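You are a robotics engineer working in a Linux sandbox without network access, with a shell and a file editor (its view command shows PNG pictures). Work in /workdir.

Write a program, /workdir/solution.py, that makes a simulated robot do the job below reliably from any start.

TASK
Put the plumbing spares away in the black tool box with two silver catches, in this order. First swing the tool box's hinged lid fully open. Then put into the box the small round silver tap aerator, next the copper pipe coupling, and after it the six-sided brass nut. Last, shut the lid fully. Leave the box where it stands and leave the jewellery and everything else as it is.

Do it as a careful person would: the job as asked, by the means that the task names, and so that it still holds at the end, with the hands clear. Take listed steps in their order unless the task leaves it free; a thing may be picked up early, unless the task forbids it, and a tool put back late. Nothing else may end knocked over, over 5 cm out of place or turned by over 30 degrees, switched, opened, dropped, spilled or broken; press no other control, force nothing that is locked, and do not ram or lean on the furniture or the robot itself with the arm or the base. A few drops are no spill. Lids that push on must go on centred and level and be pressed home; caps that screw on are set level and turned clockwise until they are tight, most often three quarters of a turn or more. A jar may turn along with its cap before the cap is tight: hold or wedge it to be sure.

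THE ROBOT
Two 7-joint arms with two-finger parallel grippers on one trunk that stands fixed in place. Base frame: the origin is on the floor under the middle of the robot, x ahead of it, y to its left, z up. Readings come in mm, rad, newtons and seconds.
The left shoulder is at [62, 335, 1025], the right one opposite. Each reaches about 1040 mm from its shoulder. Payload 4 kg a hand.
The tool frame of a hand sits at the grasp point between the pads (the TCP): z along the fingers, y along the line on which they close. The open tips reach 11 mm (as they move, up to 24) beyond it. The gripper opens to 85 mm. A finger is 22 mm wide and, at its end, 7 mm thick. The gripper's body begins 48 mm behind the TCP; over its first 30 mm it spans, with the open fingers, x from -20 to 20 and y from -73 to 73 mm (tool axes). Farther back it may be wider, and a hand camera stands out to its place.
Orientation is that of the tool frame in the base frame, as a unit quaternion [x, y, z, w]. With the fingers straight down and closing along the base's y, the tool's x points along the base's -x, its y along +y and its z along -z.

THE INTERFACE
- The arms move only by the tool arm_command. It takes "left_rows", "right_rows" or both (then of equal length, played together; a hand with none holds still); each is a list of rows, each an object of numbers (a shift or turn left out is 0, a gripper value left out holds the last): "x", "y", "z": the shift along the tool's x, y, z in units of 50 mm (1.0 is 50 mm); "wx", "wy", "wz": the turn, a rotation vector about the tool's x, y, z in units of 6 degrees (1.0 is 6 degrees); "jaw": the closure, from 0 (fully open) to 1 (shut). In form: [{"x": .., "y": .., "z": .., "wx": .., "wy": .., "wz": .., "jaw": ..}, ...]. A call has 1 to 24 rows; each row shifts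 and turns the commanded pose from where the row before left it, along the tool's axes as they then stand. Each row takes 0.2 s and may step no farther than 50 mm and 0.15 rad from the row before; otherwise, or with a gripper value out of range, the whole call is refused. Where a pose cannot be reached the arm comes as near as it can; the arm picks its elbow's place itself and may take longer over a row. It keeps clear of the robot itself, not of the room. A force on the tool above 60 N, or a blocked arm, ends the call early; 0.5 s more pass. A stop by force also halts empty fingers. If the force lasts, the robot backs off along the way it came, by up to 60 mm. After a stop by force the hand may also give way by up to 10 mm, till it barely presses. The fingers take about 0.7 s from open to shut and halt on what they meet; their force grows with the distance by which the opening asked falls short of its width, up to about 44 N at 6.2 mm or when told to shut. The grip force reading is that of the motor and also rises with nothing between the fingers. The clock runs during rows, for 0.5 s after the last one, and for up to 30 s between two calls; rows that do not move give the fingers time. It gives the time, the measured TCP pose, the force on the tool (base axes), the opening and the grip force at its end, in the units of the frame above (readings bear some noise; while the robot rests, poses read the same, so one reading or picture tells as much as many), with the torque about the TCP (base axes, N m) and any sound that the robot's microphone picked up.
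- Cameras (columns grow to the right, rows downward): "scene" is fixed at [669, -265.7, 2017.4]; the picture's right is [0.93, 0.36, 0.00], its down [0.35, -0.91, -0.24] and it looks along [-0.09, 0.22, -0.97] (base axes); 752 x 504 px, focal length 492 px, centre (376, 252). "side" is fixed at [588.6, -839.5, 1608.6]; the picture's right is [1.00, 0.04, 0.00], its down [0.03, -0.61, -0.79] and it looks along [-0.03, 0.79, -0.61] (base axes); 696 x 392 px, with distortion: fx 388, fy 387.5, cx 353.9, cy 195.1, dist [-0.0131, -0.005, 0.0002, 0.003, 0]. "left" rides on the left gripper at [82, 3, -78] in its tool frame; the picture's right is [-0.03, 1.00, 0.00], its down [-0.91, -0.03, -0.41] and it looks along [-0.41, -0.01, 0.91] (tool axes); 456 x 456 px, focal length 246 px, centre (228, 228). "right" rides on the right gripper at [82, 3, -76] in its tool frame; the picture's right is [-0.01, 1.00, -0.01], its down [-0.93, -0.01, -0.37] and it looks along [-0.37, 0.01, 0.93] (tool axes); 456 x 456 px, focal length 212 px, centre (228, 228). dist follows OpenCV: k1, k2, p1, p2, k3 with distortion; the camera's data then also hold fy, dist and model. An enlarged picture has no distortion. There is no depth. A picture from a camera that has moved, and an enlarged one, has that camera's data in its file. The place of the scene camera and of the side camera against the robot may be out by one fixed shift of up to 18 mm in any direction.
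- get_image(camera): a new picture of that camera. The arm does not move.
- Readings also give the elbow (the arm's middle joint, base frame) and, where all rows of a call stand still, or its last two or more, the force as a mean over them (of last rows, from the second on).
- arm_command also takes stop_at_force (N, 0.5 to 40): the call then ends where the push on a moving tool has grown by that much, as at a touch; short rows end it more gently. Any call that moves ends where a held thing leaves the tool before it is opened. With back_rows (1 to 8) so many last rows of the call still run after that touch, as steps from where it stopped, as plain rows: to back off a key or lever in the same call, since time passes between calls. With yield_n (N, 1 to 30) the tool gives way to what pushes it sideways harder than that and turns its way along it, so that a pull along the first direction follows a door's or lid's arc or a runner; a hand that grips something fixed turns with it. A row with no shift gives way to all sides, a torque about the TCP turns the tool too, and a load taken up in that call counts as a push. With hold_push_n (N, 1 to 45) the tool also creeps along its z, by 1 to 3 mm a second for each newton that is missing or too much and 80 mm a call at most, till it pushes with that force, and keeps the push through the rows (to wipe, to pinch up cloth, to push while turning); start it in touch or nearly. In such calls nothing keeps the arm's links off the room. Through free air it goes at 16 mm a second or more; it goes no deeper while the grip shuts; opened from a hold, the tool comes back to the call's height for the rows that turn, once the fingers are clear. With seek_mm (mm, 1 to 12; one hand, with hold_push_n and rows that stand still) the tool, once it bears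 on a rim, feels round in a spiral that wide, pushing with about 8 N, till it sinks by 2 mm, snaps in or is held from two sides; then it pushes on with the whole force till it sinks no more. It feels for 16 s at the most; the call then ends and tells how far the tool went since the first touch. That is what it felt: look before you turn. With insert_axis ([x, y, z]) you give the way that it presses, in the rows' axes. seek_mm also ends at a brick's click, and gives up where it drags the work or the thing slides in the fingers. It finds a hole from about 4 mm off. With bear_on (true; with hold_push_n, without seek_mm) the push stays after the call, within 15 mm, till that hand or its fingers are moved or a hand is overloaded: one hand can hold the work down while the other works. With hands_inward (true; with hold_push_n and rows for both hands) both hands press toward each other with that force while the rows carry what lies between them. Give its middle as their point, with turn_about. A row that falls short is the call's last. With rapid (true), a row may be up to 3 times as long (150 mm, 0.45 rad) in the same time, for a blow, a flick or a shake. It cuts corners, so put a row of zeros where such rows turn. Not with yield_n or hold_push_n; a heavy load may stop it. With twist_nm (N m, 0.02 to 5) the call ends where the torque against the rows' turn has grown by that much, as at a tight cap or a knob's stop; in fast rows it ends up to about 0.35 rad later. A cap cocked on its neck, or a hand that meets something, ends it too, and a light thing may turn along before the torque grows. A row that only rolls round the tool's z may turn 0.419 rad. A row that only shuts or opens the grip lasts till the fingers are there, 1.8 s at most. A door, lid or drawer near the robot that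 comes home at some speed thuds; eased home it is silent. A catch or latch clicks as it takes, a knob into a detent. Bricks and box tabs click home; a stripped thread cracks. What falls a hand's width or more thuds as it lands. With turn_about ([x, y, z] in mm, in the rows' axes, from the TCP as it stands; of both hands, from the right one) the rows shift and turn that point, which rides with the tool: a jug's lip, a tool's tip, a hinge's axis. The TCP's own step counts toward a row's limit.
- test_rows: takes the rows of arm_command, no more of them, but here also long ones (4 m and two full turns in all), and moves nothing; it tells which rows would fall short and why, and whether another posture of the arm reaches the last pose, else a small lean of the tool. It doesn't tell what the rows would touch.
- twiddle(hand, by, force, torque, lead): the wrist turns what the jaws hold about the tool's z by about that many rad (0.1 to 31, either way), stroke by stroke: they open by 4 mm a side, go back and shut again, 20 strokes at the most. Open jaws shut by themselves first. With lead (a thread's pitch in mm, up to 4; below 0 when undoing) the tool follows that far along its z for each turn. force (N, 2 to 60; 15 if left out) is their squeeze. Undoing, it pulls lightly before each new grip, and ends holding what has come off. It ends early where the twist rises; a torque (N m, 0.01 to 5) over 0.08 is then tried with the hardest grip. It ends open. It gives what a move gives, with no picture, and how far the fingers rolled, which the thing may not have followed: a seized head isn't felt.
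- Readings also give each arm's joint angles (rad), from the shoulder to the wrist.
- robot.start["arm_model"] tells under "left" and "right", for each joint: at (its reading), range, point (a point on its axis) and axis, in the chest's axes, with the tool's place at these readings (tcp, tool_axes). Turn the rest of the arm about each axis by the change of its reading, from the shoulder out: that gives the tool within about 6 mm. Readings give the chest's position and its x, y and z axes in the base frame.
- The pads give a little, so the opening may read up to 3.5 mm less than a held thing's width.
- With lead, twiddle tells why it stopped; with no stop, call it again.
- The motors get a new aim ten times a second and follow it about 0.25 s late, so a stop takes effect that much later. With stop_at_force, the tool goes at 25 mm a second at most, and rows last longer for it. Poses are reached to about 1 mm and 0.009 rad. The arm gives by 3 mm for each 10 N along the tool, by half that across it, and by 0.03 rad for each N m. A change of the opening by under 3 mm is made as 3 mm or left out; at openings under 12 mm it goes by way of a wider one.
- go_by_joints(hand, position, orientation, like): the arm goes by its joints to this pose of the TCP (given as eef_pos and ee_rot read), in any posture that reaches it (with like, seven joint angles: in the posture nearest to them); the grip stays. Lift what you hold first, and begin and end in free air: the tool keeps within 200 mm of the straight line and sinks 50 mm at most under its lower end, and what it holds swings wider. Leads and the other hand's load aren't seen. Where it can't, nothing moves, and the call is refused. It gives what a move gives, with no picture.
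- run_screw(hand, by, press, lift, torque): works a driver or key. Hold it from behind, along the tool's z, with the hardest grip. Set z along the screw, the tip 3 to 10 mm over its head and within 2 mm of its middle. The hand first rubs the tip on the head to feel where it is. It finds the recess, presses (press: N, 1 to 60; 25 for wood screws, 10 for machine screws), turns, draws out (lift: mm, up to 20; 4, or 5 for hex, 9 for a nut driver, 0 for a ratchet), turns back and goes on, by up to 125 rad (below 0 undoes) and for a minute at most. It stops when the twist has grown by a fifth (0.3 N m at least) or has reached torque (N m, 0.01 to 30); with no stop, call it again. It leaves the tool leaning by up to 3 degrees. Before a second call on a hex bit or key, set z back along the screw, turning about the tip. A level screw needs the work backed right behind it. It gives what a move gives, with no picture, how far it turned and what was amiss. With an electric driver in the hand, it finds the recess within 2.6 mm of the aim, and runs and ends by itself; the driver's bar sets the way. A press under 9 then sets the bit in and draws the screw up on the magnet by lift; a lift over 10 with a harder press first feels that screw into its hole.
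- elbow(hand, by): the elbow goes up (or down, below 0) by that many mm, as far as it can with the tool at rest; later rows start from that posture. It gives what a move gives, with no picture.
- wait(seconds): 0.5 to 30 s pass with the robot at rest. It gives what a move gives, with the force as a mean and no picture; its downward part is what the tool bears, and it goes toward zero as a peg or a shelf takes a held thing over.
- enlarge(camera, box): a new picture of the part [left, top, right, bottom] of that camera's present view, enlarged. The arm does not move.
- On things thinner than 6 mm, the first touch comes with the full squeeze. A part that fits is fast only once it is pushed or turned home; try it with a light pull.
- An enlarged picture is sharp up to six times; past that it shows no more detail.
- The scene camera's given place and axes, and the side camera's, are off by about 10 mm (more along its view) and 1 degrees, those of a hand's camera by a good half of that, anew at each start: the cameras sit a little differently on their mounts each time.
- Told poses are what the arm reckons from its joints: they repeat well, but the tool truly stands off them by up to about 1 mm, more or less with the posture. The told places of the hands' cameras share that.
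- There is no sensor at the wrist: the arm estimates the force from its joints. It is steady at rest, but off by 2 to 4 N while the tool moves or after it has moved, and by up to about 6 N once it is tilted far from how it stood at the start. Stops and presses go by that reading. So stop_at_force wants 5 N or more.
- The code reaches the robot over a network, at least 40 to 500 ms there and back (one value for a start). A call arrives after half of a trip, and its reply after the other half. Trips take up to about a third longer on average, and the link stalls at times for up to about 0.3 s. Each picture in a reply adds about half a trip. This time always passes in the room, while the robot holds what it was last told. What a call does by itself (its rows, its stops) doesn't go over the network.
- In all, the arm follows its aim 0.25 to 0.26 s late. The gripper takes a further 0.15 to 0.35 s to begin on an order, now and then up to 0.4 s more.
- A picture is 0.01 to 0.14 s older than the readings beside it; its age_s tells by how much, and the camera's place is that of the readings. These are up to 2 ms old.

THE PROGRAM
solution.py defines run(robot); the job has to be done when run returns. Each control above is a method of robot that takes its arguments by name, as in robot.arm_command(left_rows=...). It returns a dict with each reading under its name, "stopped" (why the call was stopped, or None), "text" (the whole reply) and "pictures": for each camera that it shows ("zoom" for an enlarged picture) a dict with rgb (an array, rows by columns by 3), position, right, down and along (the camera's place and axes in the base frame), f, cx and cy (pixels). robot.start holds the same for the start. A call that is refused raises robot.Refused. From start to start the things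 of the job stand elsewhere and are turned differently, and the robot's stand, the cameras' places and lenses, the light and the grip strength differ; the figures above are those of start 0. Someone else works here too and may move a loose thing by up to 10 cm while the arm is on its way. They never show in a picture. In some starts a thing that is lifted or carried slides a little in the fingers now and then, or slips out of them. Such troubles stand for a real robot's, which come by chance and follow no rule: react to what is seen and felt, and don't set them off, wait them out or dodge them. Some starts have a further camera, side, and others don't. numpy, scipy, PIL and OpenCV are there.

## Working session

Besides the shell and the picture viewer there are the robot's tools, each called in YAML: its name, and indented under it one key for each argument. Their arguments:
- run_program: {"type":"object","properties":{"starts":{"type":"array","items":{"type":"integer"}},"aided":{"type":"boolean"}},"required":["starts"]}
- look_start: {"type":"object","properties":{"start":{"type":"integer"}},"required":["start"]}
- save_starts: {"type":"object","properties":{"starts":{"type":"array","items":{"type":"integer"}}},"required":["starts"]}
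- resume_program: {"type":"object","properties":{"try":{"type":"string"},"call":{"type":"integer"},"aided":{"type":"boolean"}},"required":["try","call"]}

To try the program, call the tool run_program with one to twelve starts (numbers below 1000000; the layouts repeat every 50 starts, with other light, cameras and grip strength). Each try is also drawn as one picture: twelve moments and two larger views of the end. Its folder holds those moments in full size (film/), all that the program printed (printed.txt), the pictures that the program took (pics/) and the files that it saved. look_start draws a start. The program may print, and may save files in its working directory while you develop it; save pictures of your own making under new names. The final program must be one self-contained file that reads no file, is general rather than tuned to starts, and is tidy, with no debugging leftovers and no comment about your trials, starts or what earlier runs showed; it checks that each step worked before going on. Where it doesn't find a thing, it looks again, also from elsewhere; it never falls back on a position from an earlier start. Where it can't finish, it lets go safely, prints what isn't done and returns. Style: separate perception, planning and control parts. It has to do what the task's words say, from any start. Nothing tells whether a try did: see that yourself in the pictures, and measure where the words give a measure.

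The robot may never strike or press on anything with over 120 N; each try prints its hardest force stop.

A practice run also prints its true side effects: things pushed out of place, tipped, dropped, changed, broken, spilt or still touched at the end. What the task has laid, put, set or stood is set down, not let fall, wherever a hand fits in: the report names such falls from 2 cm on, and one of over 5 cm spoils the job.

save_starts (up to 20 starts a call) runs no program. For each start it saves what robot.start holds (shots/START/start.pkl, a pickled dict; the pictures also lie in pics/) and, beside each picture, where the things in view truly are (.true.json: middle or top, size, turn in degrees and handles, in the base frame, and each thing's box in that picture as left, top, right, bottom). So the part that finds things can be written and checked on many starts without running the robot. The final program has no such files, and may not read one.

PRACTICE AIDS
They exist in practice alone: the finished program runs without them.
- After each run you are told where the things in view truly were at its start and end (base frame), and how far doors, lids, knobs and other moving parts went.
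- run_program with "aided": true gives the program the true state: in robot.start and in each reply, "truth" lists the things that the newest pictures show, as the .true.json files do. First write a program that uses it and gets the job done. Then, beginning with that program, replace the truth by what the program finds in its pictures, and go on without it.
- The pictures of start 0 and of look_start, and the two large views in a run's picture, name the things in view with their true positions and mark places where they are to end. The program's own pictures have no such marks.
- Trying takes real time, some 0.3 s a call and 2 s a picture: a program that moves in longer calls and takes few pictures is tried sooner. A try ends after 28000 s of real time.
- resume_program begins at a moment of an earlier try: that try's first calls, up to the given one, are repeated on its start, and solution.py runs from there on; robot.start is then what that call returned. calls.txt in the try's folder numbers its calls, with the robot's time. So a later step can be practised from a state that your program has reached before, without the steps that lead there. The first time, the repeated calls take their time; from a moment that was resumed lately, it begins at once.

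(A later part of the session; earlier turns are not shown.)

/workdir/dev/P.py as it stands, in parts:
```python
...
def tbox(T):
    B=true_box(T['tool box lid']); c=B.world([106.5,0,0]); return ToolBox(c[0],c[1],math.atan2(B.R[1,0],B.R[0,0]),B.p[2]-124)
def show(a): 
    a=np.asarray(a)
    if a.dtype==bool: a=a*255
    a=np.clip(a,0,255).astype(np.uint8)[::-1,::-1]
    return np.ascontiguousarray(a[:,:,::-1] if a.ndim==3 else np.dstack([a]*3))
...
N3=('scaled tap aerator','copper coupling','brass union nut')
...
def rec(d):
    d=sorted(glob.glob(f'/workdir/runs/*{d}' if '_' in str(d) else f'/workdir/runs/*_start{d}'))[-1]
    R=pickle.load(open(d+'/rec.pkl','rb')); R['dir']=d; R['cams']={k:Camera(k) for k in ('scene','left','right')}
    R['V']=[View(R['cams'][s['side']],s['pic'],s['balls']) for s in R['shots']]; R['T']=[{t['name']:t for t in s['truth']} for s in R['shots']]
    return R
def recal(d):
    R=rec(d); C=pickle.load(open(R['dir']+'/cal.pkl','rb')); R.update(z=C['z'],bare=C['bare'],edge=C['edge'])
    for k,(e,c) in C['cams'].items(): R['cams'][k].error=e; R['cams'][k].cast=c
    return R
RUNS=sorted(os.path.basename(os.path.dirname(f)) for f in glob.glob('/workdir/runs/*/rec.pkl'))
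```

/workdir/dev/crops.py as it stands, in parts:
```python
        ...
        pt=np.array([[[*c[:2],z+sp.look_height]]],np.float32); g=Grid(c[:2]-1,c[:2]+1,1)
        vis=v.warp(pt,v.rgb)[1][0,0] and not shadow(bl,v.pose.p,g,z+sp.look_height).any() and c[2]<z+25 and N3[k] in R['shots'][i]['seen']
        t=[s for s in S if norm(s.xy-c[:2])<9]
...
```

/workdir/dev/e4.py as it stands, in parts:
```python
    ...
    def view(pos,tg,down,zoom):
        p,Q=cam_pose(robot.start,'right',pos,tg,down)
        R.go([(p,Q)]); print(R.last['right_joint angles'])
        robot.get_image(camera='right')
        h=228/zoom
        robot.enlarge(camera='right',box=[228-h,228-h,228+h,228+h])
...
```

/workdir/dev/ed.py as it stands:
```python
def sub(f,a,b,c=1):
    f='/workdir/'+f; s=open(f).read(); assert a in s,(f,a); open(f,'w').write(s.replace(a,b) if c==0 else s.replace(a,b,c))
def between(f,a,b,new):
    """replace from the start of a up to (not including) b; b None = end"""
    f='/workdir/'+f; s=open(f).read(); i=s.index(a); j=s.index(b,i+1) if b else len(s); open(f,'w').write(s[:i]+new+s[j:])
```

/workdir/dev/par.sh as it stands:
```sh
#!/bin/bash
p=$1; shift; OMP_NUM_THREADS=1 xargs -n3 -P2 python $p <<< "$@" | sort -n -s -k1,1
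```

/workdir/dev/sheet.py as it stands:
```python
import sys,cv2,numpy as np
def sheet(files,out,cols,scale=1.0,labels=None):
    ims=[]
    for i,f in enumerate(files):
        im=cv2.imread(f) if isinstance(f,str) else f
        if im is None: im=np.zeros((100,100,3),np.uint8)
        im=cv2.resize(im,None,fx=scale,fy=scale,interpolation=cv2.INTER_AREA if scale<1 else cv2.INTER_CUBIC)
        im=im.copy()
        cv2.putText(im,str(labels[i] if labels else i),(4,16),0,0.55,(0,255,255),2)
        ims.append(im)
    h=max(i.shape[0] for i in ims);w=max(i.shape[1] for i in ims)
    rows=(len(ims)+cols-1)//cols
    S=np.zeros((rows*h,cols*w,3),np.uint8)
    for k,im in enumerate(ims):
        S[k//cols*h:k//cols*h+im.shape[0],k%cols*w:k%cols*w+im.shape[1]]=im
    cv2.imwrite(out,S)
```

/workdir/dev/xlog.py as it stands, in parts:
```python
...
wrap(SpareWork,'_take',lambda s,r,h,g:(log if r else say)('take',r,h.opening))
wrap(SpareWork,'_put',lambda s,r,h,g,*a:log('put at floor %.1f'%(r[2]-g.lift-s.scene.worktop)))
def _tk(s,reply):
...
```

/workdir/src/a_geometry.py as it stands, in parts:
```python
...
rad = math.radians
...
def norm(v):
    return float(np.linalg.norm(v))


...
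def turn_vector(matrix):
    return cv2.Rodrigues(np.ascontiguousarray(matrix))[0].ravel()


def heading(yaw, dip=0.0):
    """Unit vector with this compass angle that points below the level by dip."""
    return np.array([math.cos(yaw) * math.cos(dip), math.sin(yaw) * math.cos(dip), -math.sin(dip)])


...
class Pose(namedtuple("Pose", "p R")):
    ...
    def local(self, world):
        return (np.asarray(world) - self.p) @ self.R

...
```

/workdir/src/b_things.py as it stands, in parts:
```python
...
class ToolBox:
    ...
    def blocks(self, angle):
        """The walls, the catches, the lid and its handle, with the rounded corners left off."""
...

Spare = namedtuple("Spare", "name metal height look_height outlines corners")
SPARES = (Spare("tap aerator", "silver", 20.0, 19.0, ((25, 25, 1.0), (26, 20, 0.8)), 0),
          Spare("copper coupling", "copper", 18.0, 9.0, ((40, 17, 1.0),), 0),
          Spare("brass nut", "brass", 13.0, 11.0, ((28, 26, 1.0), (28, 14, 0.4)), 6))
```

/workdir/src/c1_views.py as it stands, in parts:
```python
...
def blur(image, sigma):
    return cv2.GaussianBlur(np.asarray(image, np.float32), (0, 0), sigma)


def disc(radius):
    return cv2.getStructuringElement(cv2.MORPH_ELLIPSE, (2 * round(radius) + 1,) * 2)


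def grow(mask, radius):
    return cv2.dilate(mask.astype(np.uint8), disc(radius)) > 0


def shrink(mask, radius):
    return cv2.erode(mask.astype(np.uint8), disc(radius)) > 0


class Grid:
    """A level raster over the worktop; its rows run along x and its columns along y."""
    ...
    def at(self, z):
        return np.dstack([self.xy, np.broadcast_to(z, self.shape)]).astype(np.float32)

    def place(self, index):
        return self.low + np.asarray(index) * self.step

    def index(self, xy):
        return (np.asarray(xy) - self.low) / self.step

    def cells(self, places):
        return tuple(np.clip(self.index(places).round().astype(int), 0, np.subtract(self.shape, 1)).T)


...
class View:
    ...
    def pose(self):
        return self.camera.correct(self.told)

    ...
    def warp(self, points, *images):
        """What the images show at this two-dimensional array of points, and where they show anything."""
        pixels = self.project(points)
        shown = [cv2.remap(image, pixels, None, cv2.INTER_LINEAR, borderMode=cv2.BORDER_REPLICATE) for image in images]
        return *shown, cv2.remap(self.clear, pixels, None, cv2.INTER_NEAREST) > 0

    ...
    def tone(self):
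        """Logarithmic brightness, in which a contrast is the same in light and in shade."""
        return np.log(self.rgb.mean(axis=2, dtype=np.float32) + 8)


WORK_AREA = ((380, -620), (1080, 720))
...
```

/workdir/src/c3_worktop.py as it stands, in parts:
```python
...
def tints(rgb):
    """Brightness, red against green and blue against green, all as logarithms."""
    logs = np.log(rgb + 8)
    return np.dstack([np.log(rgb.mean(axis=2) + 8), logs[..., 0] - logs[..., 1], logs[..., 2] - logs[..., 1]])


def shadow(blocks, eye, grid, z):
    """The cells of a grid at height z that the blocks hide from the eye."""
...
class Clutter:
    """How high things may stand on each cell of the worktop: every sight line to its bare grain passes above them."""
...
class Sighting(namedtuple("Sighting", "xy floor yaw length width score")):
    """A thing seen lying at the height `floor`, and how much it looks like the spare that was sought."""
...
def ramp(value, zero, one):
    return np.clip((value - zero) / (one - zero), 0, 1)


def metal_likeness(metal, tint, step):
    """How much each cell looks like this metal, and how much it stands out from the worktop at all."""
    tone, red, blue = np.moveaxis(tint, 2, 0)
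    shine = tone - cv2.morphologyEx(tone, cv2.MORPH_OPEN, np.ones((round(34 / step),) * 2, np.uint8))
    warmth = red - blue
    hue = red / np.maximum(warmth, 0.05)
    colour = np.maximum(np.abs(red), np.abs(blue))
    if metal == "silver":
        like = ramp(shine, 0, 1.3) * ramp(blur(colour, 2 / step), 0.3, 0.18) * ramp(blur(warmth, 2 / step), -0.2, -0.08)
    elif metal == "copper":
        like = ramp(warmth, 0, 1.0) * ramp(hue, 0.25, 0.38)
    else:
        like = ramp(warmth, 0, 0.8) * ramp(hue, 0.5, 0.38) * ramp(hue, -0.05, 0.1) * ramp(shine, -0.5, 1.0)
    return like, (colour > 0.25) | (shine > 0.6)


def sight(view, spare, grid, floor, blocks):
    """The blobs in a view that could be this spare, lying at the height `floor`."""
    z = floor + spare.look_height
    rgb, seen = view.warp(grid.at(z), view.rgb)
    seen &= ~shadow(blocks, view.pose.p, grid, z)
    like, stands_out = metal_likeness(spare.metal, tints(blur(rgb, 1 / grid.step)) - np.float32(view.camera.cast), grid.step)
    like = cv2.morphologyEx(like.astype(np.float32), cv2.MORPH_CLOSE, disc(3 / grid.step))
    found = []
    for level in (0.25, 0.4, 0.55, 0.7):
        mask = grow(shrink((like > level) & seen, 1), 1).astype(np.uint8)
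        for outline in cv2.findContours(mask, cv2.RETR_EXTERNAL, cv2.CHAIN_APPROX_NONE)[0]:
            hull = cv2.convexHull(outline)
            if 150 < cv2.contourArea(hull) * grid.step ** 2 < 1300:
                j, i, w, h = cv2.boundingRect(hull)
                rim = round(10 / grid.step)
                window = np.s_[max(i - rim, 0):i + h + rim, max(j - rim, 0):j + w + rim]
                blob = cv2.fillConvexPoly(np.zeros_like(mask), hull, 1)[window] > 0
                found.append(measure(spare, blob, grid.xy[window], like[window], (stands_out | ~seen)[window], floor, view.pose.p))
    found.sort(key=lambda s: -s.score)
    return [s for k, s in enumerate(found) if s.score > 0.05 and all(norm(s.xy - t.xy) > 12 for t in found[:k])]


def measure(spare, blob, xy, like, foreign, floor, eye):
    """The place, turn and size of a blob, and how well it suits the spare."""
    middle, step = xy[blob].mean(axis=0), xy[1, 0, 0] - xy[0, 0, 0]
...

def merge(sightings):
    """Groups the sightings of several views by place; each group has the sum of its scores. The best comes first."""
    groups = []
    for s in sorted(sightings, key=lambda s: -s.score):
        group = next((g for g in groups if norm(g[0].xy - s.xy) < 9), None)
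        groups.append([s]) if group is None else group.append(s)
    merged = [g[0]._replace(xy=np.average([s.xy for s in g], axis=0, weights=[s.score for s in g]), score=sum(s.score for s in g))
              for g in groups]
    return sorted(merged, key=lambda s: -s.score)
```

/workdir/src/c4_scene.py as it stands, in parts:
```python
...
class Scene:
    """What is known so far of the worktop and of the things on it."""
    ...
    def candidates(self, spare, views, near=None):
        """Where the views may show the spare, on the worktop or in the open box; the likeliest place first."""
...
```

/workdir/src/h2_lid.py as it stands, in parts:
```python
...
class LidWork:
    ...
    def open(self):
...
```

View /workdir/view/a.png

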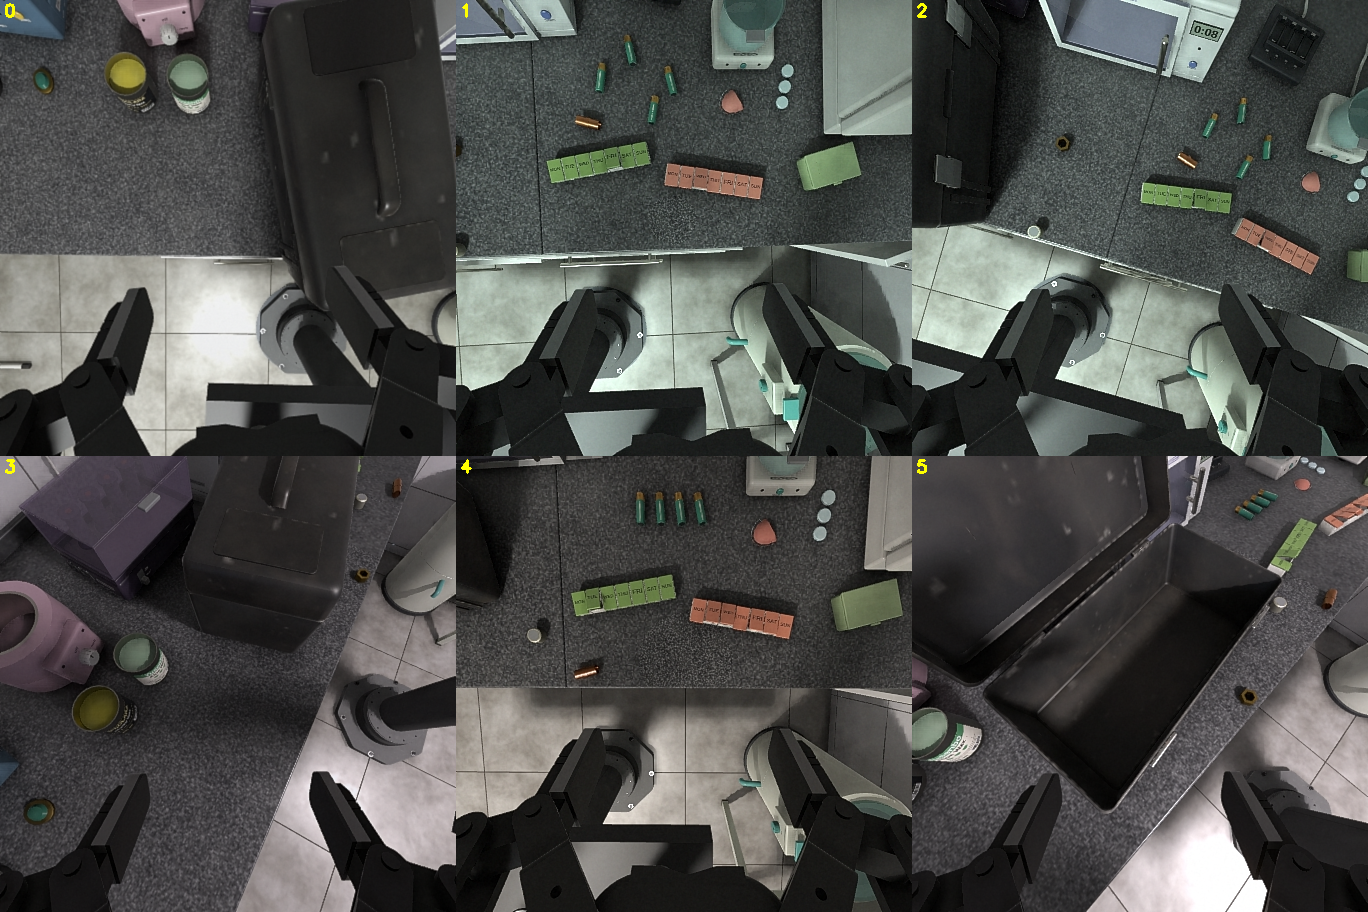

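```bash
cd /workdir/dev && cat > tdisc.py <<'EOF'
from P import *
sp=SPARES[0]
def roundness(tone,step,rin,rout,full):
    def sh(d):
        return cv2.warpAffine(tone,np.array([[1,0,-d[1]/step],[0,1,-d[0]/step]]),tone.shape[::-1],borderMode=cv2.BORDER_REPLICATE)
    return sum(ramp(sh(heading(a)*rin)-sh(heading(a)*rout),-full*0.3,full) for a in np.arange(16)*math.pi/8)/16
DATA=[]
for d in RUNS:
    R=recal(d); z=R['z']
    for i,(v,T) in enumerate(zip(R['V'],R['T'])):
        if 'start60' in d and i>14: continue
        if N3[0] not in T or 'tool box lid' not in T: continue
        b=tbox(T); bl=b.blocks(rad(T['tool box lid']['now'])); c=np.array(T[N3[0]]['centre'])
        G=Grid(*WORK_AREA,1.5); rgb,seen=v.warp(G.at(z+19),v.rgb); seen&=~shadow(bl,v.pose.p,G,z+19)
        vis=shrink(seen,9)[G.cells(c[:2])] and c[2]<z+25 and N3[0] in R['shots'][i]['seen']
        if i<12 or vis: DATA.append((d[9:],i,tints(blur(rgb,.6/1.5))-np.float32(v.camera.cast),seen,c,vis))
print(len(DATA))
for par in [(10.5,14.5,.3),(11,14.5,.3),(10.5,14,.3),(11,15,.4),(10.5,15,.5)]:
    TR=[];FA=[]
    for d,i,tint,seen,c,vis in DATA:
        r=roundness(np.ascontiguousarray(tint[...,0]),1.5,*par)*seen
        pk=np.argwhere((r==cv2.dilate(r,np.ones((13,13))))&(r>.6)); col=blur(tint,4)
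        got=False
        for p in pk:
            row=(r[tuple(p)],col[tuple(p)][1],col[tuple(p)][2],norm(G.place(p)-c[:2]),int(d),i,*G.place(p))
            if row[3]<9: got=True; vis and TR.append(row)
            else: FA.append(row)
        if vis and not got: TR.append((0,0,0,0,int(d),i,0,0))
    TR=np.array(TR);FA=np.array(FA)
    print(par,len(TR),np.percentile(TR[:,0],[0,2,5,10,25,50]).round(2),'err',np.percentile(TR[:,3],[50,95,100]).round(1),'false>',[(FA[:,0]>t).sum() for t in (.7,.8,.85,.9,.95)])
np.set_printoptions(linewidth=150)
print(TR[np.argsort(TR[:,0])][:8]); W=TR[:,1]-TR[:,2]; print('warm',np.percentile(W,[0,2,10,50,90,98,100]),'red',np.percentile(TR[:,1],[0,2,10,50,90,98,100]),'blue',np.percentile(TR[:,2],[0,2,10,50,90,98,100]))
F=FA[(FA[:,0]>.8)]; import collections
g=collections.defaultdict(list)
for f in F: g[(int(f[4]),int(f[6]//60),int(f[7]//90))].append(f)
for k,f in g.items():
    f=np.array(f)
    if f[:,0].max()>.85: print(k[0],f[0,6:].round(),len(f),f[:,0].max().round(2),f[:,1].min().round(2),f[:,1].max().round(2),f[:,2].mean().round(2))
EOF
time python tdisc.py
```

```text
203
(10.5, 14.5, 0.3) 468 [0.79 0.9  1.   1.   1.   1.  ] err [1.5 3.4 5. ] false> [np.int64(2191), np.int64(387), np.int64(187), np.int64(119), np.int64(98)]
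(11, 14.5, 0.3) 497 [0.8  0.92 1.   1.   1.   1.  ] err [1.6 3.5 5.1] false> [np.int64(1523), np.int64(259), np.int64(152), np.int64(115), np.int64(98)]
(10.5, 14, 0.3) 287 [0.78 0.86 0.92 0.99 1.   1.  ] err [1.5 3.3 5. ] false> [np.int64(1684), np.int64(267), np.int64(145), np.int64(97), np.int64(71)]
(11, 15, 0.4) 495 [0.8  0.89 1.   1.   1.   1.  ] err [1.5 3.5 5.1] false> [np.int64(885), np.int64(197), np.int64(134), np.int64(113), np.int64(100)]
(10.5, 15, 0.5) 383 [0.78 0.87 0.96 1.   1.   1.  ] err [1.5 3.4 5. ] false> [np.int64(702), np.int64(151), np.int64(105), np.int64(80), np.int64(62)]
[[  0.78  -0.01  -0.02   4.03  77.    26.   540.5    4.  ]
 [  0.79  -0.01  -0.03   2.24  77.     4.   539.     7.  ]
 [  0.82  -0.01  -0.02   2.69  77.    23.   542.     5.5 ]
 [  0.82  -0.01  -0.02   2.69  77.    25.   542.     5.5 ]
 [  0.84  -0.01  -0.03   1.41  77.     3.   542.     7.  ]
 [  0.86  -0.01  -0.03   1.12  77.     7.   540.5    7.  ]
 [  0.86  -0.01  -0.03   2.55  77.     6.   540.5    5.5 ]
 [  0.87  -0.01  -0.03   1.41  77.     8.   542.     7.  ]]
warm [-0.01 -0.    0.01  0.03  0.08  0.1   0.11] red [-0.04 -0.03 -0.03 -0.01  0.01  0.01  0.01] blue [-0.1  -0.09 -0.09 -0.04 -0.02 -0.01 -0.01]
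100 [638. -36.] 1 0.9 0.17 0.17 -0.48
100 [712. 244.] 5 1.0 0.11 0.21 -0.39
54 [ 545. -118.] 4 0.92 0.1 0.22 -0.29
54 [581. 168.] 8 1.0 0.09 0.17 -0.27
55 [506. -34.] 4 0.93 0.15 0.25 -0.34
55 [608. 272.] 8 1.0 0.15 0.25 -0.3
61 [407.  24.] 2 0.87 -0.03 -0.03 -0.02
61 [598. 174.] 5 1.0 0.08 0.17 -0.28
61 [600. 175.] 2 1.0 0.16 0.16 -0.48
115 [ 812. -258.] 11 1.0 0.17 0.31 -0.49
115 [816. 451.] 5 0.87 -0.04 -0.04 -0.11
115 [473.  92.] 4 0.86 -0.03 0.0 -0.05
115 [516.  14.] 3 0.9 -0.03 0.02 -0.05
115 [713. 160.] 4 1.0 0.14 0.2 -0.47
116 [ 812. -618.] 3 0.91 -0.09 -0.08 0.0
116 [ 467. -479.] 1 0.85 0.03 0.03 -0.04
116 [412. -76.] 1 0.88 -0.0 -0.0 -0.01
116 [ 840. -605.] 1 0.9 -0.08 -0.08 0.0
116 [749. 234.] 4 1.0 0.15 0.22 -0.41
56 [ 875. -376.] 7 0.97 0.15 0.26 -0.38
56 [893. 364.] 2 0.86 -0.13 -0.13 -0.17
56 [608. 124.] 5 1.0 0.14 0.25 -0.37
58 [ 590. -215.] 3 0.9 0.11 0.2 -0.31
58 [790. 152.] 3 1.0 0.14 0.16 -0.37
60 [ 808. -274.] 6 0.94 0.18 0.23 -0.48
77 [ 808. -602.] 8 1.0 -0.1 -0.09 -0.0
77 [ 866. -614.] 5 0.95 -0.1 -0.1 -0.01
77 [719.   7.] 2 0.95 0.21 0.23 -0.46
77 [806. 481.] 2 0.85 -0.03 -0.03 -0.09
77 [746. 289.] 3 1.0 0.2 0.23 -0.45
real	0m43.743s
user	1m4.306s
sys	0m3.851s
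```

```bash
cd /workdir/dev && sed -i 's/^sh(TR\[:56\].*/sh(TR[:28]+FA[:28],"..\/view\/crops%d.png"%k)/' crops.py && (python crops.py 1 & python crops.py 2; wait) && python -c "
import cv2,numpy as np
cv2.imwrite('../view/crops.png',np.vstack([cv2.imread('../view/crops%d.png'%k) for k in (1,2)]))"
```

```text
186 [0.27 0.41 0.59 0.8  0.93] 30
172 [0.33 0.58 0.67 0.78 0.93] 0
```

View /workdir/view/crops.png

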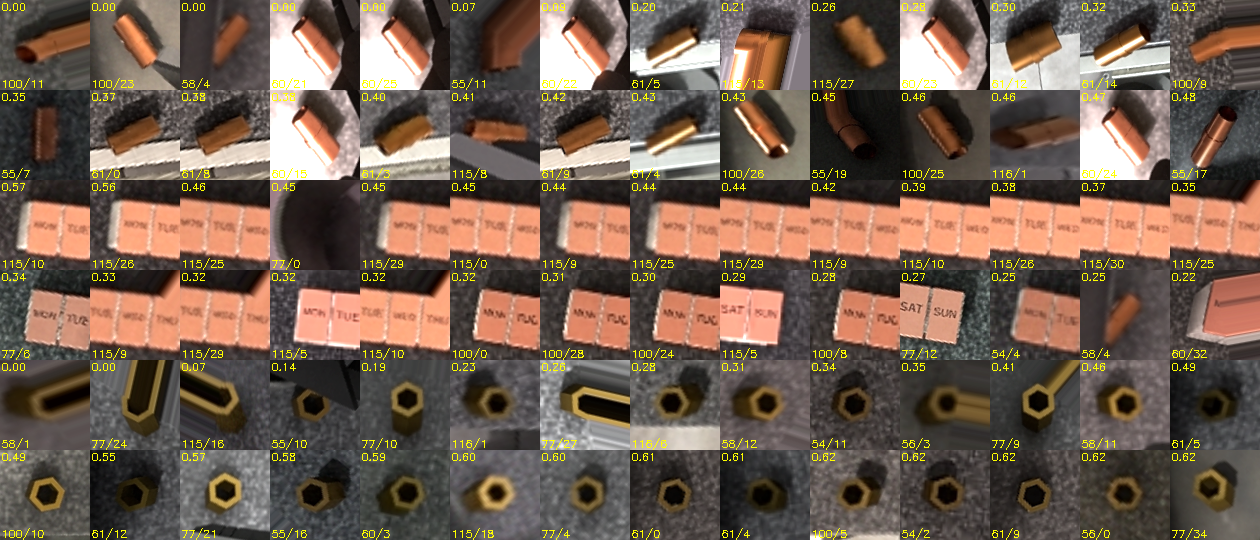

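```bash
cd /workdir/dev && python - <<'EOF'
from ed import *
sub('src/b_things.py','''Spare = namedtuple("Spare", "name metal height look_height outlines corners")
SPARES = (Spare("tap aerator", "silver", 20.0, 19.0, ((25, 25, 1.0), (26, 20, 0.8)), 0),
          Spare("copper coupling", "copper", 18.0, 9.0, ((40, 17, 1.0),), 0),''','''Spare = namedtuple("Spare", "name metal height look_height outlines corners")
SPARES = (Spare("tap aerator", "silver", 20.0, 19.0, ((25, 25, 0.8), (26, 20, 0.8)), 0),
          Spare("copper coupling", "copper", 18.0, 9.0, ((39, 17, 1.0), (44, 17, 1.0)), 0),''')
between('src/c3_worktop.py','def metal_likeness','def merge','''def metal_likeness(metal, tint, step):
    """How much each cell looks like this metal, and how much it stands out from the worktop at all."""
    tone, red, blue = np.moveaxis(tint, 2, 0)
    shine = tone - cv2.morphologyEx(tone, cv2.MORPH_OPEN, np.ones((round(34 / step),) * 2, np.uint8))
    warmth = red - blue
    hue = red / np.maximum(warmth, 0.05)
    if metal == "silver":
        like = ramp(shine, 0, 1.3) * greyness(blur(tint, 2 / step))
    elif metal == "copper":
        like = ramp(warmth, 0, 1.0) * ramp(hue, 0.25, 0.38)
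    else:
        like = ramp(warmth, 0, 0.8) * ramp(hue, 0.5, 0.38) * ramp(hue, -0.05, 0.1) * ramp(shine, -0.5, 1.0)
    return like, np.maximum(ramp(np.maximum(np.abs(red), np.abs(blue)), 0.15, 0.3), ramp(shine, 0.4, 1.2))


def greyness(tint):
    warmth = tint[..., 1] - tint[..., 2]
    return ramp(warmth, -0.09, -0.04) * ramp(warmth, 0.36, 0.24) * ramp(tint[..., 1], -0.12, -0.06)


def bright_discs(tint, step, diameter):
    """How much of the edge of a bright grey disc lies round each cell."""
    def tone_at(offset):
        shift = np.array([[1, 0, -offset[1] / step], [0, 1, -offset[0] / step]])
        return cv2.warpAffine(tone, shift, tone.shape[::-1], borderMode=cv2.BORDER_REPLICATE)

    tone = np.ascontiguousarray(tint[..., 0])
    spokes = [heading(a) for a in np.arange(16) * math.pi / 8]
    edge = sum(np.tanh((tone_at(spoke * (diameter / 2 - 1.5)) - tone_at(spoke * (diameter / 2 + 2.5))) / 0.3) for spoke in spokes) / len(spokes)
    return blur(edge, 0.8 / step) * greyness(blur(tint, 6 / step))


def sight(view, spare, grid, floor, blocks):
    """The things in a view that could be this spare, lying at the height `floor`."""
    z = floor + spare.look_height
    rgb, seen = view.warp(grid.at(z), view.rgb)
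    seen &= ~shadow(blocks, view.pose.p, grid, z)
    tint = tints(blur(rgb, 0.8 / grid.step)) - np.float32(view.camera.cast)
    found = list(blobs(spare, tint, seen, grid, floor, view.pose.p))
    if spare.metal == "silver":
        diameter = spare.outlines[0][0]
        fit = bright_discs(tint, grid.step, diameter) * seen
        for cell in np.argwhere((fit > 0.4) & (fit == cv2.dilate(fit, disc(3)))):
            found.append(Sighting(grid.place(cell), floor, 0.0, diameter, diameter, (fit[tuple(cell)] - 0.4) / 0.55))
    found.sort(key=lambda s: -s.score)
    return [s for k, s in enumerate(found) if s.score > 0.1 and all(norm(s.xy - t.xy) > 12 for t in found[:k])]


def blobs(spare, tint, seen, grid, floor, eye):
    """Sightings of all patches that have the spare's colour and roughly its area."""
    like, foreign = metal_likeness(spare.metal, tint, grid.step)
    like = cv2.morphologyEx(like.astype(np.float32), cv2.MORPH_CLOSE, disc(3 / grid.step))
    foreign[~seen] = 1
    for level in (0.25, 0.4, 0.55, 0.7):
        mask = grow(shrink((like > level) & seen, 1), 1).astype(np.uint8)
        for outline in cv2.findContours(mask, cv2.RETR_EXTERNAL, cv2.CHAIN_APPROX_NONE)[0]:
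            hull = cv2.convexHull(outline)
            if 150 < cv2.contourArea(hull) * grid.step ** 2 < 1300:
                j, i, w, h = cv2.boundingRect(hull)
                rim = round(10 / grid.step)
                window = np.s_[max(i - rim, 0):i + h + rim, max(j - rim, 0):j + w + rim]
                blob = cv2.fillConvexPoly(np.zeros_like(mask), hull, 1)[window] > 0
                around = grow(blob, 9 / grid.step) & ~grow(blob, 4 / grid.step)
                strength = like[window][blob].mean()
                alike = ramp(like[window], 0.4 * strength, 0.8 * strength)
                if spare.metal == "silver":
                    alike = np.maximum(alike, ramp(tint[window][..., 0] - tint[window][blob, 0].mean(), -0.45, -0.15))
                apart = 1 - np.maximum(foreign[window], alike)[around].mean()
                shape = measure(spare, grid.xy[window][blob], grid.step, floor, eye)
                yield shape._replace(score=shape.score * ramp(apart, 0.45, 0.95) * min(1.0, 2 * strength))


def measure(spare, places, step, floor, eye):
    """The middle, turn and size of a blob, and how well its size suits the spare."""
    middle = places.mean(axis=0)
    offsets = (places - middle) @ [1, 1j]
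    yaw = np.angle((offsets ** 2).sum()) / 2
    aligned = offsets * np.exp(-1j * yaw)
    flank = (middle - eye[:2]) @ [1, 1j] * np.exp(-1j * yaw) * (spare.height - spare.look_height) / (eye[2] - floor)
    length, width = np.ptp(aligned.real) + step / 2 - abs(flank.real), np.ptp(aligned.imag) + step / 2 - abs(flank.imag) / 2
    score = max(share * math.exp(-((length - a) / 8) ** 2 - ((width - b) / 6) ** 2) for a, b, share in spare.outlines)
    if spare.corners and width > 0.75 * length:
        yaw = np.angle((offsets ** spare.corners).sum()) / spare.corners
    return Sighting(middle, floor, yaw, length, width, score)


''')
EOF
sed -i 's/^sh(TR\[:28\].*/sh(TR[:14]+FA[:28 if k==0 else 14],"..\/view\/crops%d.png"%k)/; s/vis=v.warp(pt,v.rgb)\[1\]\[0,0\]/vis=v.warp(Grid(c[:2]-15,c[:2]+16,15).at(z+10),v.rgb)[1].all()/' crops.py; (python crops.py 0 & python crops.py 1; python crops.py 2; wait) && python -c "
import cv2,numpy as np
cv2.imwrite('../view/crops.png',np.vstack([cv2.imread('../view/crops%d.png'%k) for k in (0,1,2)]))"
```

```text
171 [0.57 0.66 0.78 0.88 0.93] 13
161 [0.64 0.68 0.74 0.84 0.96] 0
183 [0.7  0.78 0.98 1.02 1.04] 1990
```

View /workdir/view/crops.png

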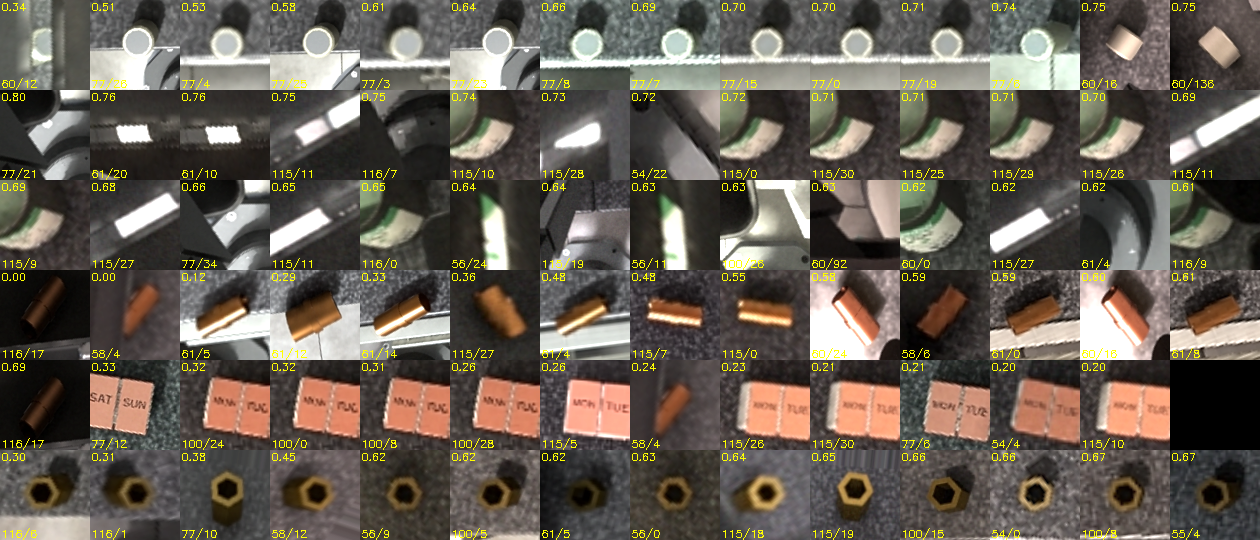

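```bash
cd /workdir/dev && python - <<'EOF'
from ed import *
sub('src/c3_worktop.py','(fit > 0.4) &','(fit > 0.55) &')
sub('src/c3_worktop.py','(fit[tuple(cell)] - 0.4) / 0.55','(fit[tuple(cell)] - 0.5) / 0.45')
sub('src/b_things.py','((25, 25, 0.8), (26, 20, 0.8))','((25, 25, 0.6), (26, 20, 0.7))')
EOF
cat > tcand.py <<'EOF'
from P import *
for d in sys.argv[1:]:
    R=recal(d); sc=Scene(); sc.worktop=R['z']; sc.clutter=Clutter(R['z']); sc.clutter.bare=R['bare']; sc.clutter.front_edge=R['edge']; out=[]
    ev=[e for e in R['events'] if e[0]=='cand']
    for e in ev[:14]+ev[14::4]:
        k=[s.name for s in SPARES].index(e[1]); 
        if not e[2]: continue
        T=R['T'][e[2][-1]]
        if N3[k] not in T: continue
        sc.box=tbox(T); sc.lid=rad(T['tool box lid']['now']); c=np.array(T[N3[k]]['centre'][:2])
        C=sc.candidates(SPARES[k],[R['V'][i] for i in e[2]],e[3])
        t=[s for s in C if norm(s.xy-c)<9]; f=[s for s in C if norm(s.xy-c)>=9]
        vis=any(N3[k] in R['shots'][i]['seen'] for i in e[2]) and (e[3] is None or norm(e[3]-c)<45)
        s='%s%d:%s'%('acn'[k],len(e[2]),'%.1f'%t[0].score if t else 'MISS' if vis else '-')
        if t and norm(t[0].xy-c)>2.5: s+='e%.0f'%norm(t[0].xy-c)
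        if f: s+='/%.1f'%f[0].score+('@%d,%d'%tuple(f[0].xy) if f[0].score>.5 else '')
        out.append(s)
    print(d[9:],*out)
EOF
./par.sh tcand.py $(ls ../runs/*/rec.pkl | cut -d/ -f3)
```

```text
54 a8:5.1/0.5 c8:6.4/0.2 n8:5.3/0.3 a1:1.1 a1:1.1 c1:1.0 c1:0.9 n1:0.9 n1:1.0
55 a8:7.2/1.1@883,250 c8:5.8 n8:5.0 a1:1.1 a1:1.1 c1:1.0 c2:1.8 c1:0.8 c1:0.9 n1:0.9 n1:0.9
56 a9:6.9/0.7@971,181 c9:6.7 n9:4.8 a1:1.0 a1:1.1 c1:0.9 c1:1.0 n1:1.0 n2:1.9 n1:0.9 n1:1.0
58 a9:6.8/0.5@851,321 c9:3.2/0.2 n9:4.7 a1:1.1 a1:1.1 c1:0.9 c1:0.9 n1:1.0 n1:1.0
60 a9:7.0/1.0@796,422 c9:6.2/0.2 n9:5.4 a1:1.1 a1:1.1 a1:1.1 a1:0.7 a1:0.9 a1:0.8 a1:0.8 a1:0.8 a1:0.8 a1:0.8 a1:0.8 a1:0.8 a2:0.3 a3:MISS/1.5@795,424 a2:MISS a2:MISS/0.3 a2:MISS a2:- a2:- a9:2.3/0.9@803,415 a3:MISS/1.5@804,416 a2:MISS a2:MISS/0.2 a2:MISS a1:0.8
61 a8:6.0/0.6@868,302 c8:2.9 n8:3.5 a1:1.0 a1:1.1 c1:0.4 c1:0.9 n1:0.8 n1:0.9/0.2
77 a9:3.5/0.8@808,480 a2:2.0/0.2 a2:- a2:-/0.2 a3:2.2/0.9@806,481 c9:6.1e3/0.4 n9:4.4e3 a1:0.6e3 a1:0.9e3 a1:0.6e3/0.3 a1:0.4e4 a1:1.1 c1:0.9e3 c1:0.9 n1:0.7e3
100 a8:6.1/0.6@891,441 c8:6.5/0.3 n8:4.3 a1:1.1 a1:1.1 c1:0.9 c2:2.0 c1:0.9 c2:1.9 c1:0.9 c1:0.8e3 n1:0.9 n1:1.0
115 a9:5.2/1.1@815,451 c9:4.6/0.3 n9:5.7 a1:1.1 a1:1.1 a1:-/0.4 a1:1.0 a1:0.9 a1:1.1 c1:0.8e3 c1:0.8 n1:0.9 n1:1.0 n1:1.0 n1:1.0
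116 a9:8.0/1.1@833,451 c9:5.8 n9:5.3 a1:1.1 a1:1.1 c1:0.9 c1:1.0 n1:0.8 n1:1.0
```

```bash
cd /workdir/dev && python - <<'EOF'
from P import *
R=recal(60); ims=[]; L=[]
for i in range(110,138):
    v=R['V'][i]; T=R['T'][i]; c=np.array(T[N3[0]]['centre']); g=Grid(c[:2]-50,c[:2]+50,1.)
    if N3[0] not in R['shots'][i]['seen']: continue
    im,seen=v.warp(g.at(R['z']+19),v.rgb); seen&=~shadow(tbox(T).blocks(rad(105)),v.pose.p,g,R['z']+19); im=im.copy(); im[~seen,2]=140
    S=sight(v,SPARES[0],g,R['z'],[])
    ims.append(show(im)); L.append('%d %.1f'%(i,S[0].score if S else 0))
print(c); sheet(ims,'../view/a.png',12,labels=L)
EOF
```

```text
[835.  40. 822.]
```

View /workdir/view/a.png

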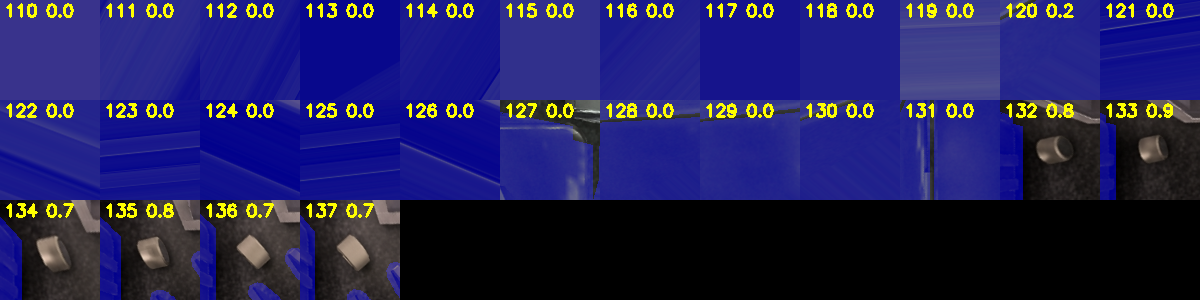

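```bash
cd /workdir/runs && for d in 036_* 037_*; do echo $d $(grep -h "^put at\|^take" $d/detail.txt | cut -c1-18 | sed 's/put at floor/p/; s/take True/t/'); done; echo; grep -n -B3 -A4 "between hands" 037_start116/detail.txt | head -5; grep -n -B9 "between hands" 037_start116/detail.txt | cut -c1-170; grep -B7 "between hands" 037_start115/detail.txt | cut -c1-170 | head -8; grep "box err" 037_start11[56]/detail.txt
```

```text
036_start100 t 25.0 p 2.7 take False 36.8 take False 35.8 t 17.6 p 12.8 t 28.2 p 10.8
036_start54 t 24.8 p 11.0 t 19.2 p 7.3 t 24.4 p 7.9
036_start55 t 26.1 p 4.8 take False 38.0 t 19.1 p 10.2 t 28.1 p 4.0
036_start61 t 25.2 p 4.1 t 19.3 p 6.2 t 27.7 p 2.8
037_start115 t 25.1 p -1.6 t 25.7 p 3.5 t 40.0 p 3.2 t 28.1 p -1.4 t 28.1 p 3.9
037_start116 t 25.6 p 4.3 t 19.2 p 3.2 t 27.6 p 3.8
037_start56 t 25.5 p 6.1 t 19.2 p 4.8 take False 48.1 t 28.1 p 3.4
037_start58 t 26.0 p 2.4 t 42.8 p 3.1 t 27.2 p 8.7
037_start60 t 25.7 p -1.0 t 24.8 p 19.2 t 20.1 p -0.1 t 20.1 p 0.3 t 20.1 p 0.3 t 20.1 p -0.7 t 20.1 p -0.5 t 20.1 p 12.1
037_start77 t 25.6 p 3.7 t 40.0 p 3.1 t 27.6 p 4.1

60-  t135 l [ 756  382 1088] f[-6 12 -2] w0.0 r [ 843  -45 1092] f[ -3 -12   3] w0.0
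61-  t139 l [ 870  404 1086] f[-5  7 -1] w0.0 r [ 958  -21 1086] f[ -5 -13  -1] w0.0
62-  t142 l [ 863  435 1086] f[-1 -1 -1] w0.0 r [ 965  -50 1085] f[1 0 0] w0.0
63:between hands 0.0
64-  t146 l [ 351  640 1251] f[1 0 1] w0.0 r [ 965  -50 1086] f[1 3 1] w0.0
54-  t116 l [636 382 953] f[ 0 -1  0] w0.0 r [ 753 -104  953] f[ 0  1 -1] w0.0
55-  t118 l [639 386 958] f[-1 -1 -1] w0.0 r [ 752 -104  953] f[-1  0 -2] w0.0
56-  t124 l [639 385 958] f[-1 -1 -1] w0.0 r [ 742 -102 1037] f[ 2  1 -1] w0.0
57-  t126 l [639 385 958] f[-1 -2 -1] w0.0 r [ 742 -101  956] f[2 1 0] w0.0
58-  t127 l [644 362 954] f[-2 -1 -1] w0.0 r [735 -79 952] f[ 2 -1  0] w0.0
59-  t129 l [650 355 963] f[-6 14 -2] w0.0 r [739 -74 962] f[  3 -17  -3] w0.0
60-  t135 l [ 756  382 1088] f[-6 12 -2] w0.0 r [ 843  -45 1092] f[ -3 -12   3] w0.0
61-  t139 l [ 870  404 1086] f[-5  7 -1] w0.0 r [ 958  -21 1086] f[ -5 -13  -1] w0.0
62-  t142 l [ 863  435 1086] f[-1 -1 -1] w0.0 r [ 965  -50 1085] f[1 0 0] w0.0
63:between hands 0.0
--
133-  t279 l [ 860  438 1086] f[-2 -1 -1] w0.0 r [ 350 -641 1249] f[0 1 0] w0.0 right hand out of reach, approached as far as the arm can: row 1
134-  t288 l [ 860  438 1086] f[-2 -1  0] w0.0 r [ 637 -755 1425] f[ 0  0 -2] w0.0
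135-  t294 l [ 859  438 1086] f[-1 -2  0] w0.0 r [ 721 -110 1288] f[ 0 -1  1] w0.0
136-  t298 l [ 859  438 1086] f[-1 -1 -1] w0.0 r [ 911  -64 1088] f[-1  1  0] w0.0
137-  t300 l [ 862  414 1086] f[0 0 0] w0.0 r [ 909  -39 1087] f[ 1 -1  0] w0.0
138-  t302 l [ 863  405 1086] f[-4 11 -2] w0.0 r [ 910  -33 1087] f[  0 -13   1] w0.0
139-  t307 l [ 703  386 1064] f[-3 13  1] w0.0 r [ 752  -51 1062] f[  5 -11  -1] w0.0
140-  t312 l [640 379 955] f[-1 14 10] w0.0 r [688 -58 954] f[  5 -14   8] w0.0 heard: click
141-  t315 l [636 409 955] f[-1 -2 -1] w0.0 r [692 -90 955] f[-2  2  0] w0.0
142:between hands 0.0
  t131 l [632 347 959] f[ 0 -1  0] w0.0 r [890 -81 953] f[ 0  4 -2] w0.0
  t133 l [632 347 959] f[ 0 -1  0] w0.0 r [883 -89 959] f[ 0  3 -2] w0.0
  t134 l [645 326 955] f[ 1 -2  0] w0.0 r [870 -67 956] f[ 0  4 -1] w0.0
  t137 l [653 320 964] f[-9 14 -2] w0.0 r [866 -69 962] f[  8 -13  -6] w0.0
  t142 l [ 561  264 1089] f[-10  19   2] w0.0 r [ 772 -125 1089] f[  9 -11  -3] w0.0
  t147 l [ 460  200 1085] f[-12  23   1] w0.0 r [ 673 -187 1086] f[ 14 -15  -2] w0.0
  t150 l [ 445  226 1084] f[ 1 -2  0] w0.0 r [ 689 -212 1086] f[-1  3 -2] w0.0
between hands 0.0
037_start115/detail.txt:box err [ 1.7 -1.5  1.7] -0.1 lid 0/-0.0 moved 0
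037_start115/detail.txt:box err [ 1.2 -1.3 -0.5] -0.1 lid 0/-0.0 moved 0
037_start115/detail.txt:box err [-1.9 -0.2 -0.5] -0.3 lid 102/105.0 moved 7
037_start115/detail.txt:box err [-1.9 -0.2 -0.5] -0.3 lid 102/105.0 moved 7
037_start115/detail.txt:box err [ 1.6 -1.6 -0.5] -0.0 lid 0/-0.0 moved 12
037_start116/detail.txt:box err [-1.9 -1.2  5.4] 0.0 lid 0/-0.0 moved 0
037_start116/detail.txt:box err [-0.4 -1.5 -1.1] -0.0 lid 0/-0.0 moved 0
037_start116/detail.txt:box err [ 1.4 -0.7 -1.1] 0.3 lid 105/105.0 moved 27
037_start116/detail.txt:box err [ 2.  -0.8 -1.1] 0.1 lid 105/105.0 moved 27
037_start116/detail.txt:box err [-1.9 -2.9 -1.1] 0.1 lid 0/-0.0 moved 27
```

```bash
cd /workdir/dev && python - <<'EOF'
from P import *
for d in RUNS:
    R=rec(d); L=[]; B0=None
    for T in R['T']:
        if 'tool box lid' not in T: continue
        b=tbox(T); B0=B0 or b; s=(round(T['tool box lid']['now']),*(B0.pose.local([*b.centre,0])[:2]-[106.5,0]).round().astype(int).tolist(),round(math.degrees(turn_vector(B0.pose.R.T@b.pose.R)[2])))
        if not L or L[-1]!=s: L.append(s)
    print(d,round(math.degrees(B0.yaw)),L[1:],[l.strip()[:9] for l in open(R['dir']+'/detail.txt') if l.startswith('b') and not l.startswith('box')])
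EOF
sed -n 36,53p ../runs/037_start116/detail.txt | cut -c1-150
```

```text
036_start100 -81 [(105, -2, -2, 1), (2, 1, -1, 1)] ['by handle', 'by handle']
036_start54 -86 [(105, -1, 2, 0), (0, -6, 2, 0)] ['by handle', 'by handle']
036_start55 -180 [(105, -11, -1, 0), (0, -13, -3, 0)] ['between h', 'between h']
036_start61 2 [(105, 4, -1, 0), (0, 6, 1, 1)] ['between h', 'between h']
037_start115 32 [(105, -2, -11, -2), (0, 0, -17, -3)] ['between h', 'between h']
037_start116 -167 [(105, 25, -22, -7), (0, 25, -21, -7)] ['between h', 'between h']
037_start56 -86 [(105, 2, -2, 0), (2, 9, 0, 1)] ['by handle', 'by handle']
037_start58 173 [(105, -7, 0, 1), (0, -6, -3, 2)] ['between h', 'between h']
037_start60 90 [(105, 0, 0, 0)] ['by handle']
037_start77 -78 [(105, 0, 1, 0), (0, -2, -1, 0)] ['by handle', 'by handle']
  t92 l [634 387 975] f[-1 -1  0] w0.0 r [ 753 -109  975] f[-1  0  1] w0.0
  t94 l [634 387 975] f[-1 -1  0] w16.0 r [ 753 -109  975] f[-1  0  1] w0.0
  t96 l [639 364 959] f[0 0 0] w16.0 r [748 -86 959] f[-2  2 -1] w0.0
 go (7, 14) {'mm': 10} span 412.0 [(14.2, [0.0, -1.0, -0.0]), (13.3, [-1.0, 1.0, -0.0])]
  t98 l [642 355 959] f[-4  6 -1] w16.0 r [746 -79 959] f[ 0 -9  2] w0.0
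 go (-8, 14) {} span 395.4 [(14.2, [-4.0, 7.0, -0.0]), (13.1, [-0.0, -9.0, 1.0])]
  t101 l [643 357 946] f[-4  9 17] w16.3 r [748 -80 947] f[ -2 -13  16] w0.0
 go (-8, -12) {} span 397.7 [(1.0, [-4.0, 9.0, 17.0]), (1.8, [-2.0, -13.0, 16.0])]
  t103 l [643 356 946] f[-7 18  2] w16.3 r [748 -80 948] f[  1 -18   3] w0.0
 go (-17.0,) {} span 397.3 [(0.9, [-7.0, 18.0, 3.0]), (1.9, [1.0, -18.0, 3.0])]
  t105 l [644 356 947] f[-9 25 -1] w16.3 r [749 -79 948] f[  3 -24   2] w0.0
 go (-23.6052355220683,) {} span 396.7 [(1.2, [-9.0, 25.0, -1.0]), (2.4, [3.0, -24.0, 2.0])]
  t108 l [650 353 953] f[-1 21  7] w10.1 r [748 -75 954] f[  3 -19   7] w0.0
 go (-23.6052355220683,) {'twist': 0} span 387.3 [(7.6, [-1.0, 21.0, 7.0]), (8.1, [4.0, -21.0, 5.0])]
  t111 l [645 349 954] f[-7 17 10] w16.7 r [748 -74 955] f[  4 -20   6] w0.0
 go (-23.6052355220683,) {} span 383.5 [(8.4, [-8.0, 17.0, 10.0]), (8.7, [4.0, -20.0, 6.0])]
  t114 l [636 382 953] f[ 0 -1  0] w16.0 r [ 753 -104  953] f[ 0  1 -1] w0.0
pry True (2.3, array([-0.2, -1. ,  0. ]))
```

```bash
cd /workdir/runs/037_start116; sed -n 64,72p detail.txt | cut -c1-170; ls film; cat printed.txt | head -20; sed -n 44,62p calls.txt | cut -c1-150
```

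```text
  t146 l [ 351  640 1251] f[1 0 1] w0.0 r [ 965  -50 1086] f[1 3 1] w0.0
  t150 l [ 351  641 1251] f[1 0 1] w0.0 r [ 965  -50 1086] f[2 0 0] w0.0 right hand out of reach, approached as far as the arm can: row 1
  t156 l [ 351  640 1251] f[0 0 1] w0.0 r [ 434 -560 1250] f[ 2  0 -1] w0.0
  t158 l [ 351  640 1251] f[ 1 -1  0] w0.0 r [ 350 -641 1249] f[ 1  2 -2] w0.0
  t162 l [ 636  186 1037] f[0 1 0] w0.0 r [ 350 -641 1250] f[ 1  1 -1] w0.0
  t164 l [ 636  187 1038] f[0 1 0] w85.1 r [ 350 -641 1249] f[ 0  1 -1] w0.0
  t166 l [ 603  310 1067] f[0 0 1] w85.1 r [ 351 -640 1249] f[ 0  3 -2] w0.0
box err [ 1.4 -0.7 -1.1] 0.3 lid 105/105.0 moved 27
carry tap aerator [('left', 0, 12, 26, 46)]
00_0s.png
01_25s.png
02_44s.png
03_68s.png
04_98s.png
05_114s.png
06_150s.png
07_175s.png
08_221s.png
09_271s.png
10_325s.png
11_371s.png
box err [ 1.4 -0.7 -1.1] 0.3 lid 105/105.0 moved 27
box err [ 2.  -0.8 -1.1] 0.1 lid 105/105.0 moved 27
box err [-1.9 -2.9 -1.1] 0.1 lid 0/-0.0 moved 27
The spares are in the tool box and its lid is shut.
44 101.0 s arm_command
45 103.3 s arm_command
46 105.1 s arm_command
47 108.4 s arm_command
48 111.4 s arm_command
49 114.2 s arm_command
50 114.2 s get_image
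51 115.9 s arm_command
52 118.1 s arm_command
53 124.2 s arm_command
54 125.5 s arm_command
55 126.7 s arm_command
56 129.3 s arm_command
57 134.6 s arm_command
58 139.4 s arm_command
59 141.9 s arm_command
60 146.1 s arm_command
61 150.3 s elbow
62 156.3 s arm_command
```

```bash
cd /workdir/dev; python -c "
from sheet import sheet
sheet(['../runs/037_start116/film/'+f for f in ('05_114s.png','06_150s.png','07_175s.png')],'../view/a.png',3,0.62)"
```

```text
(no output)
```

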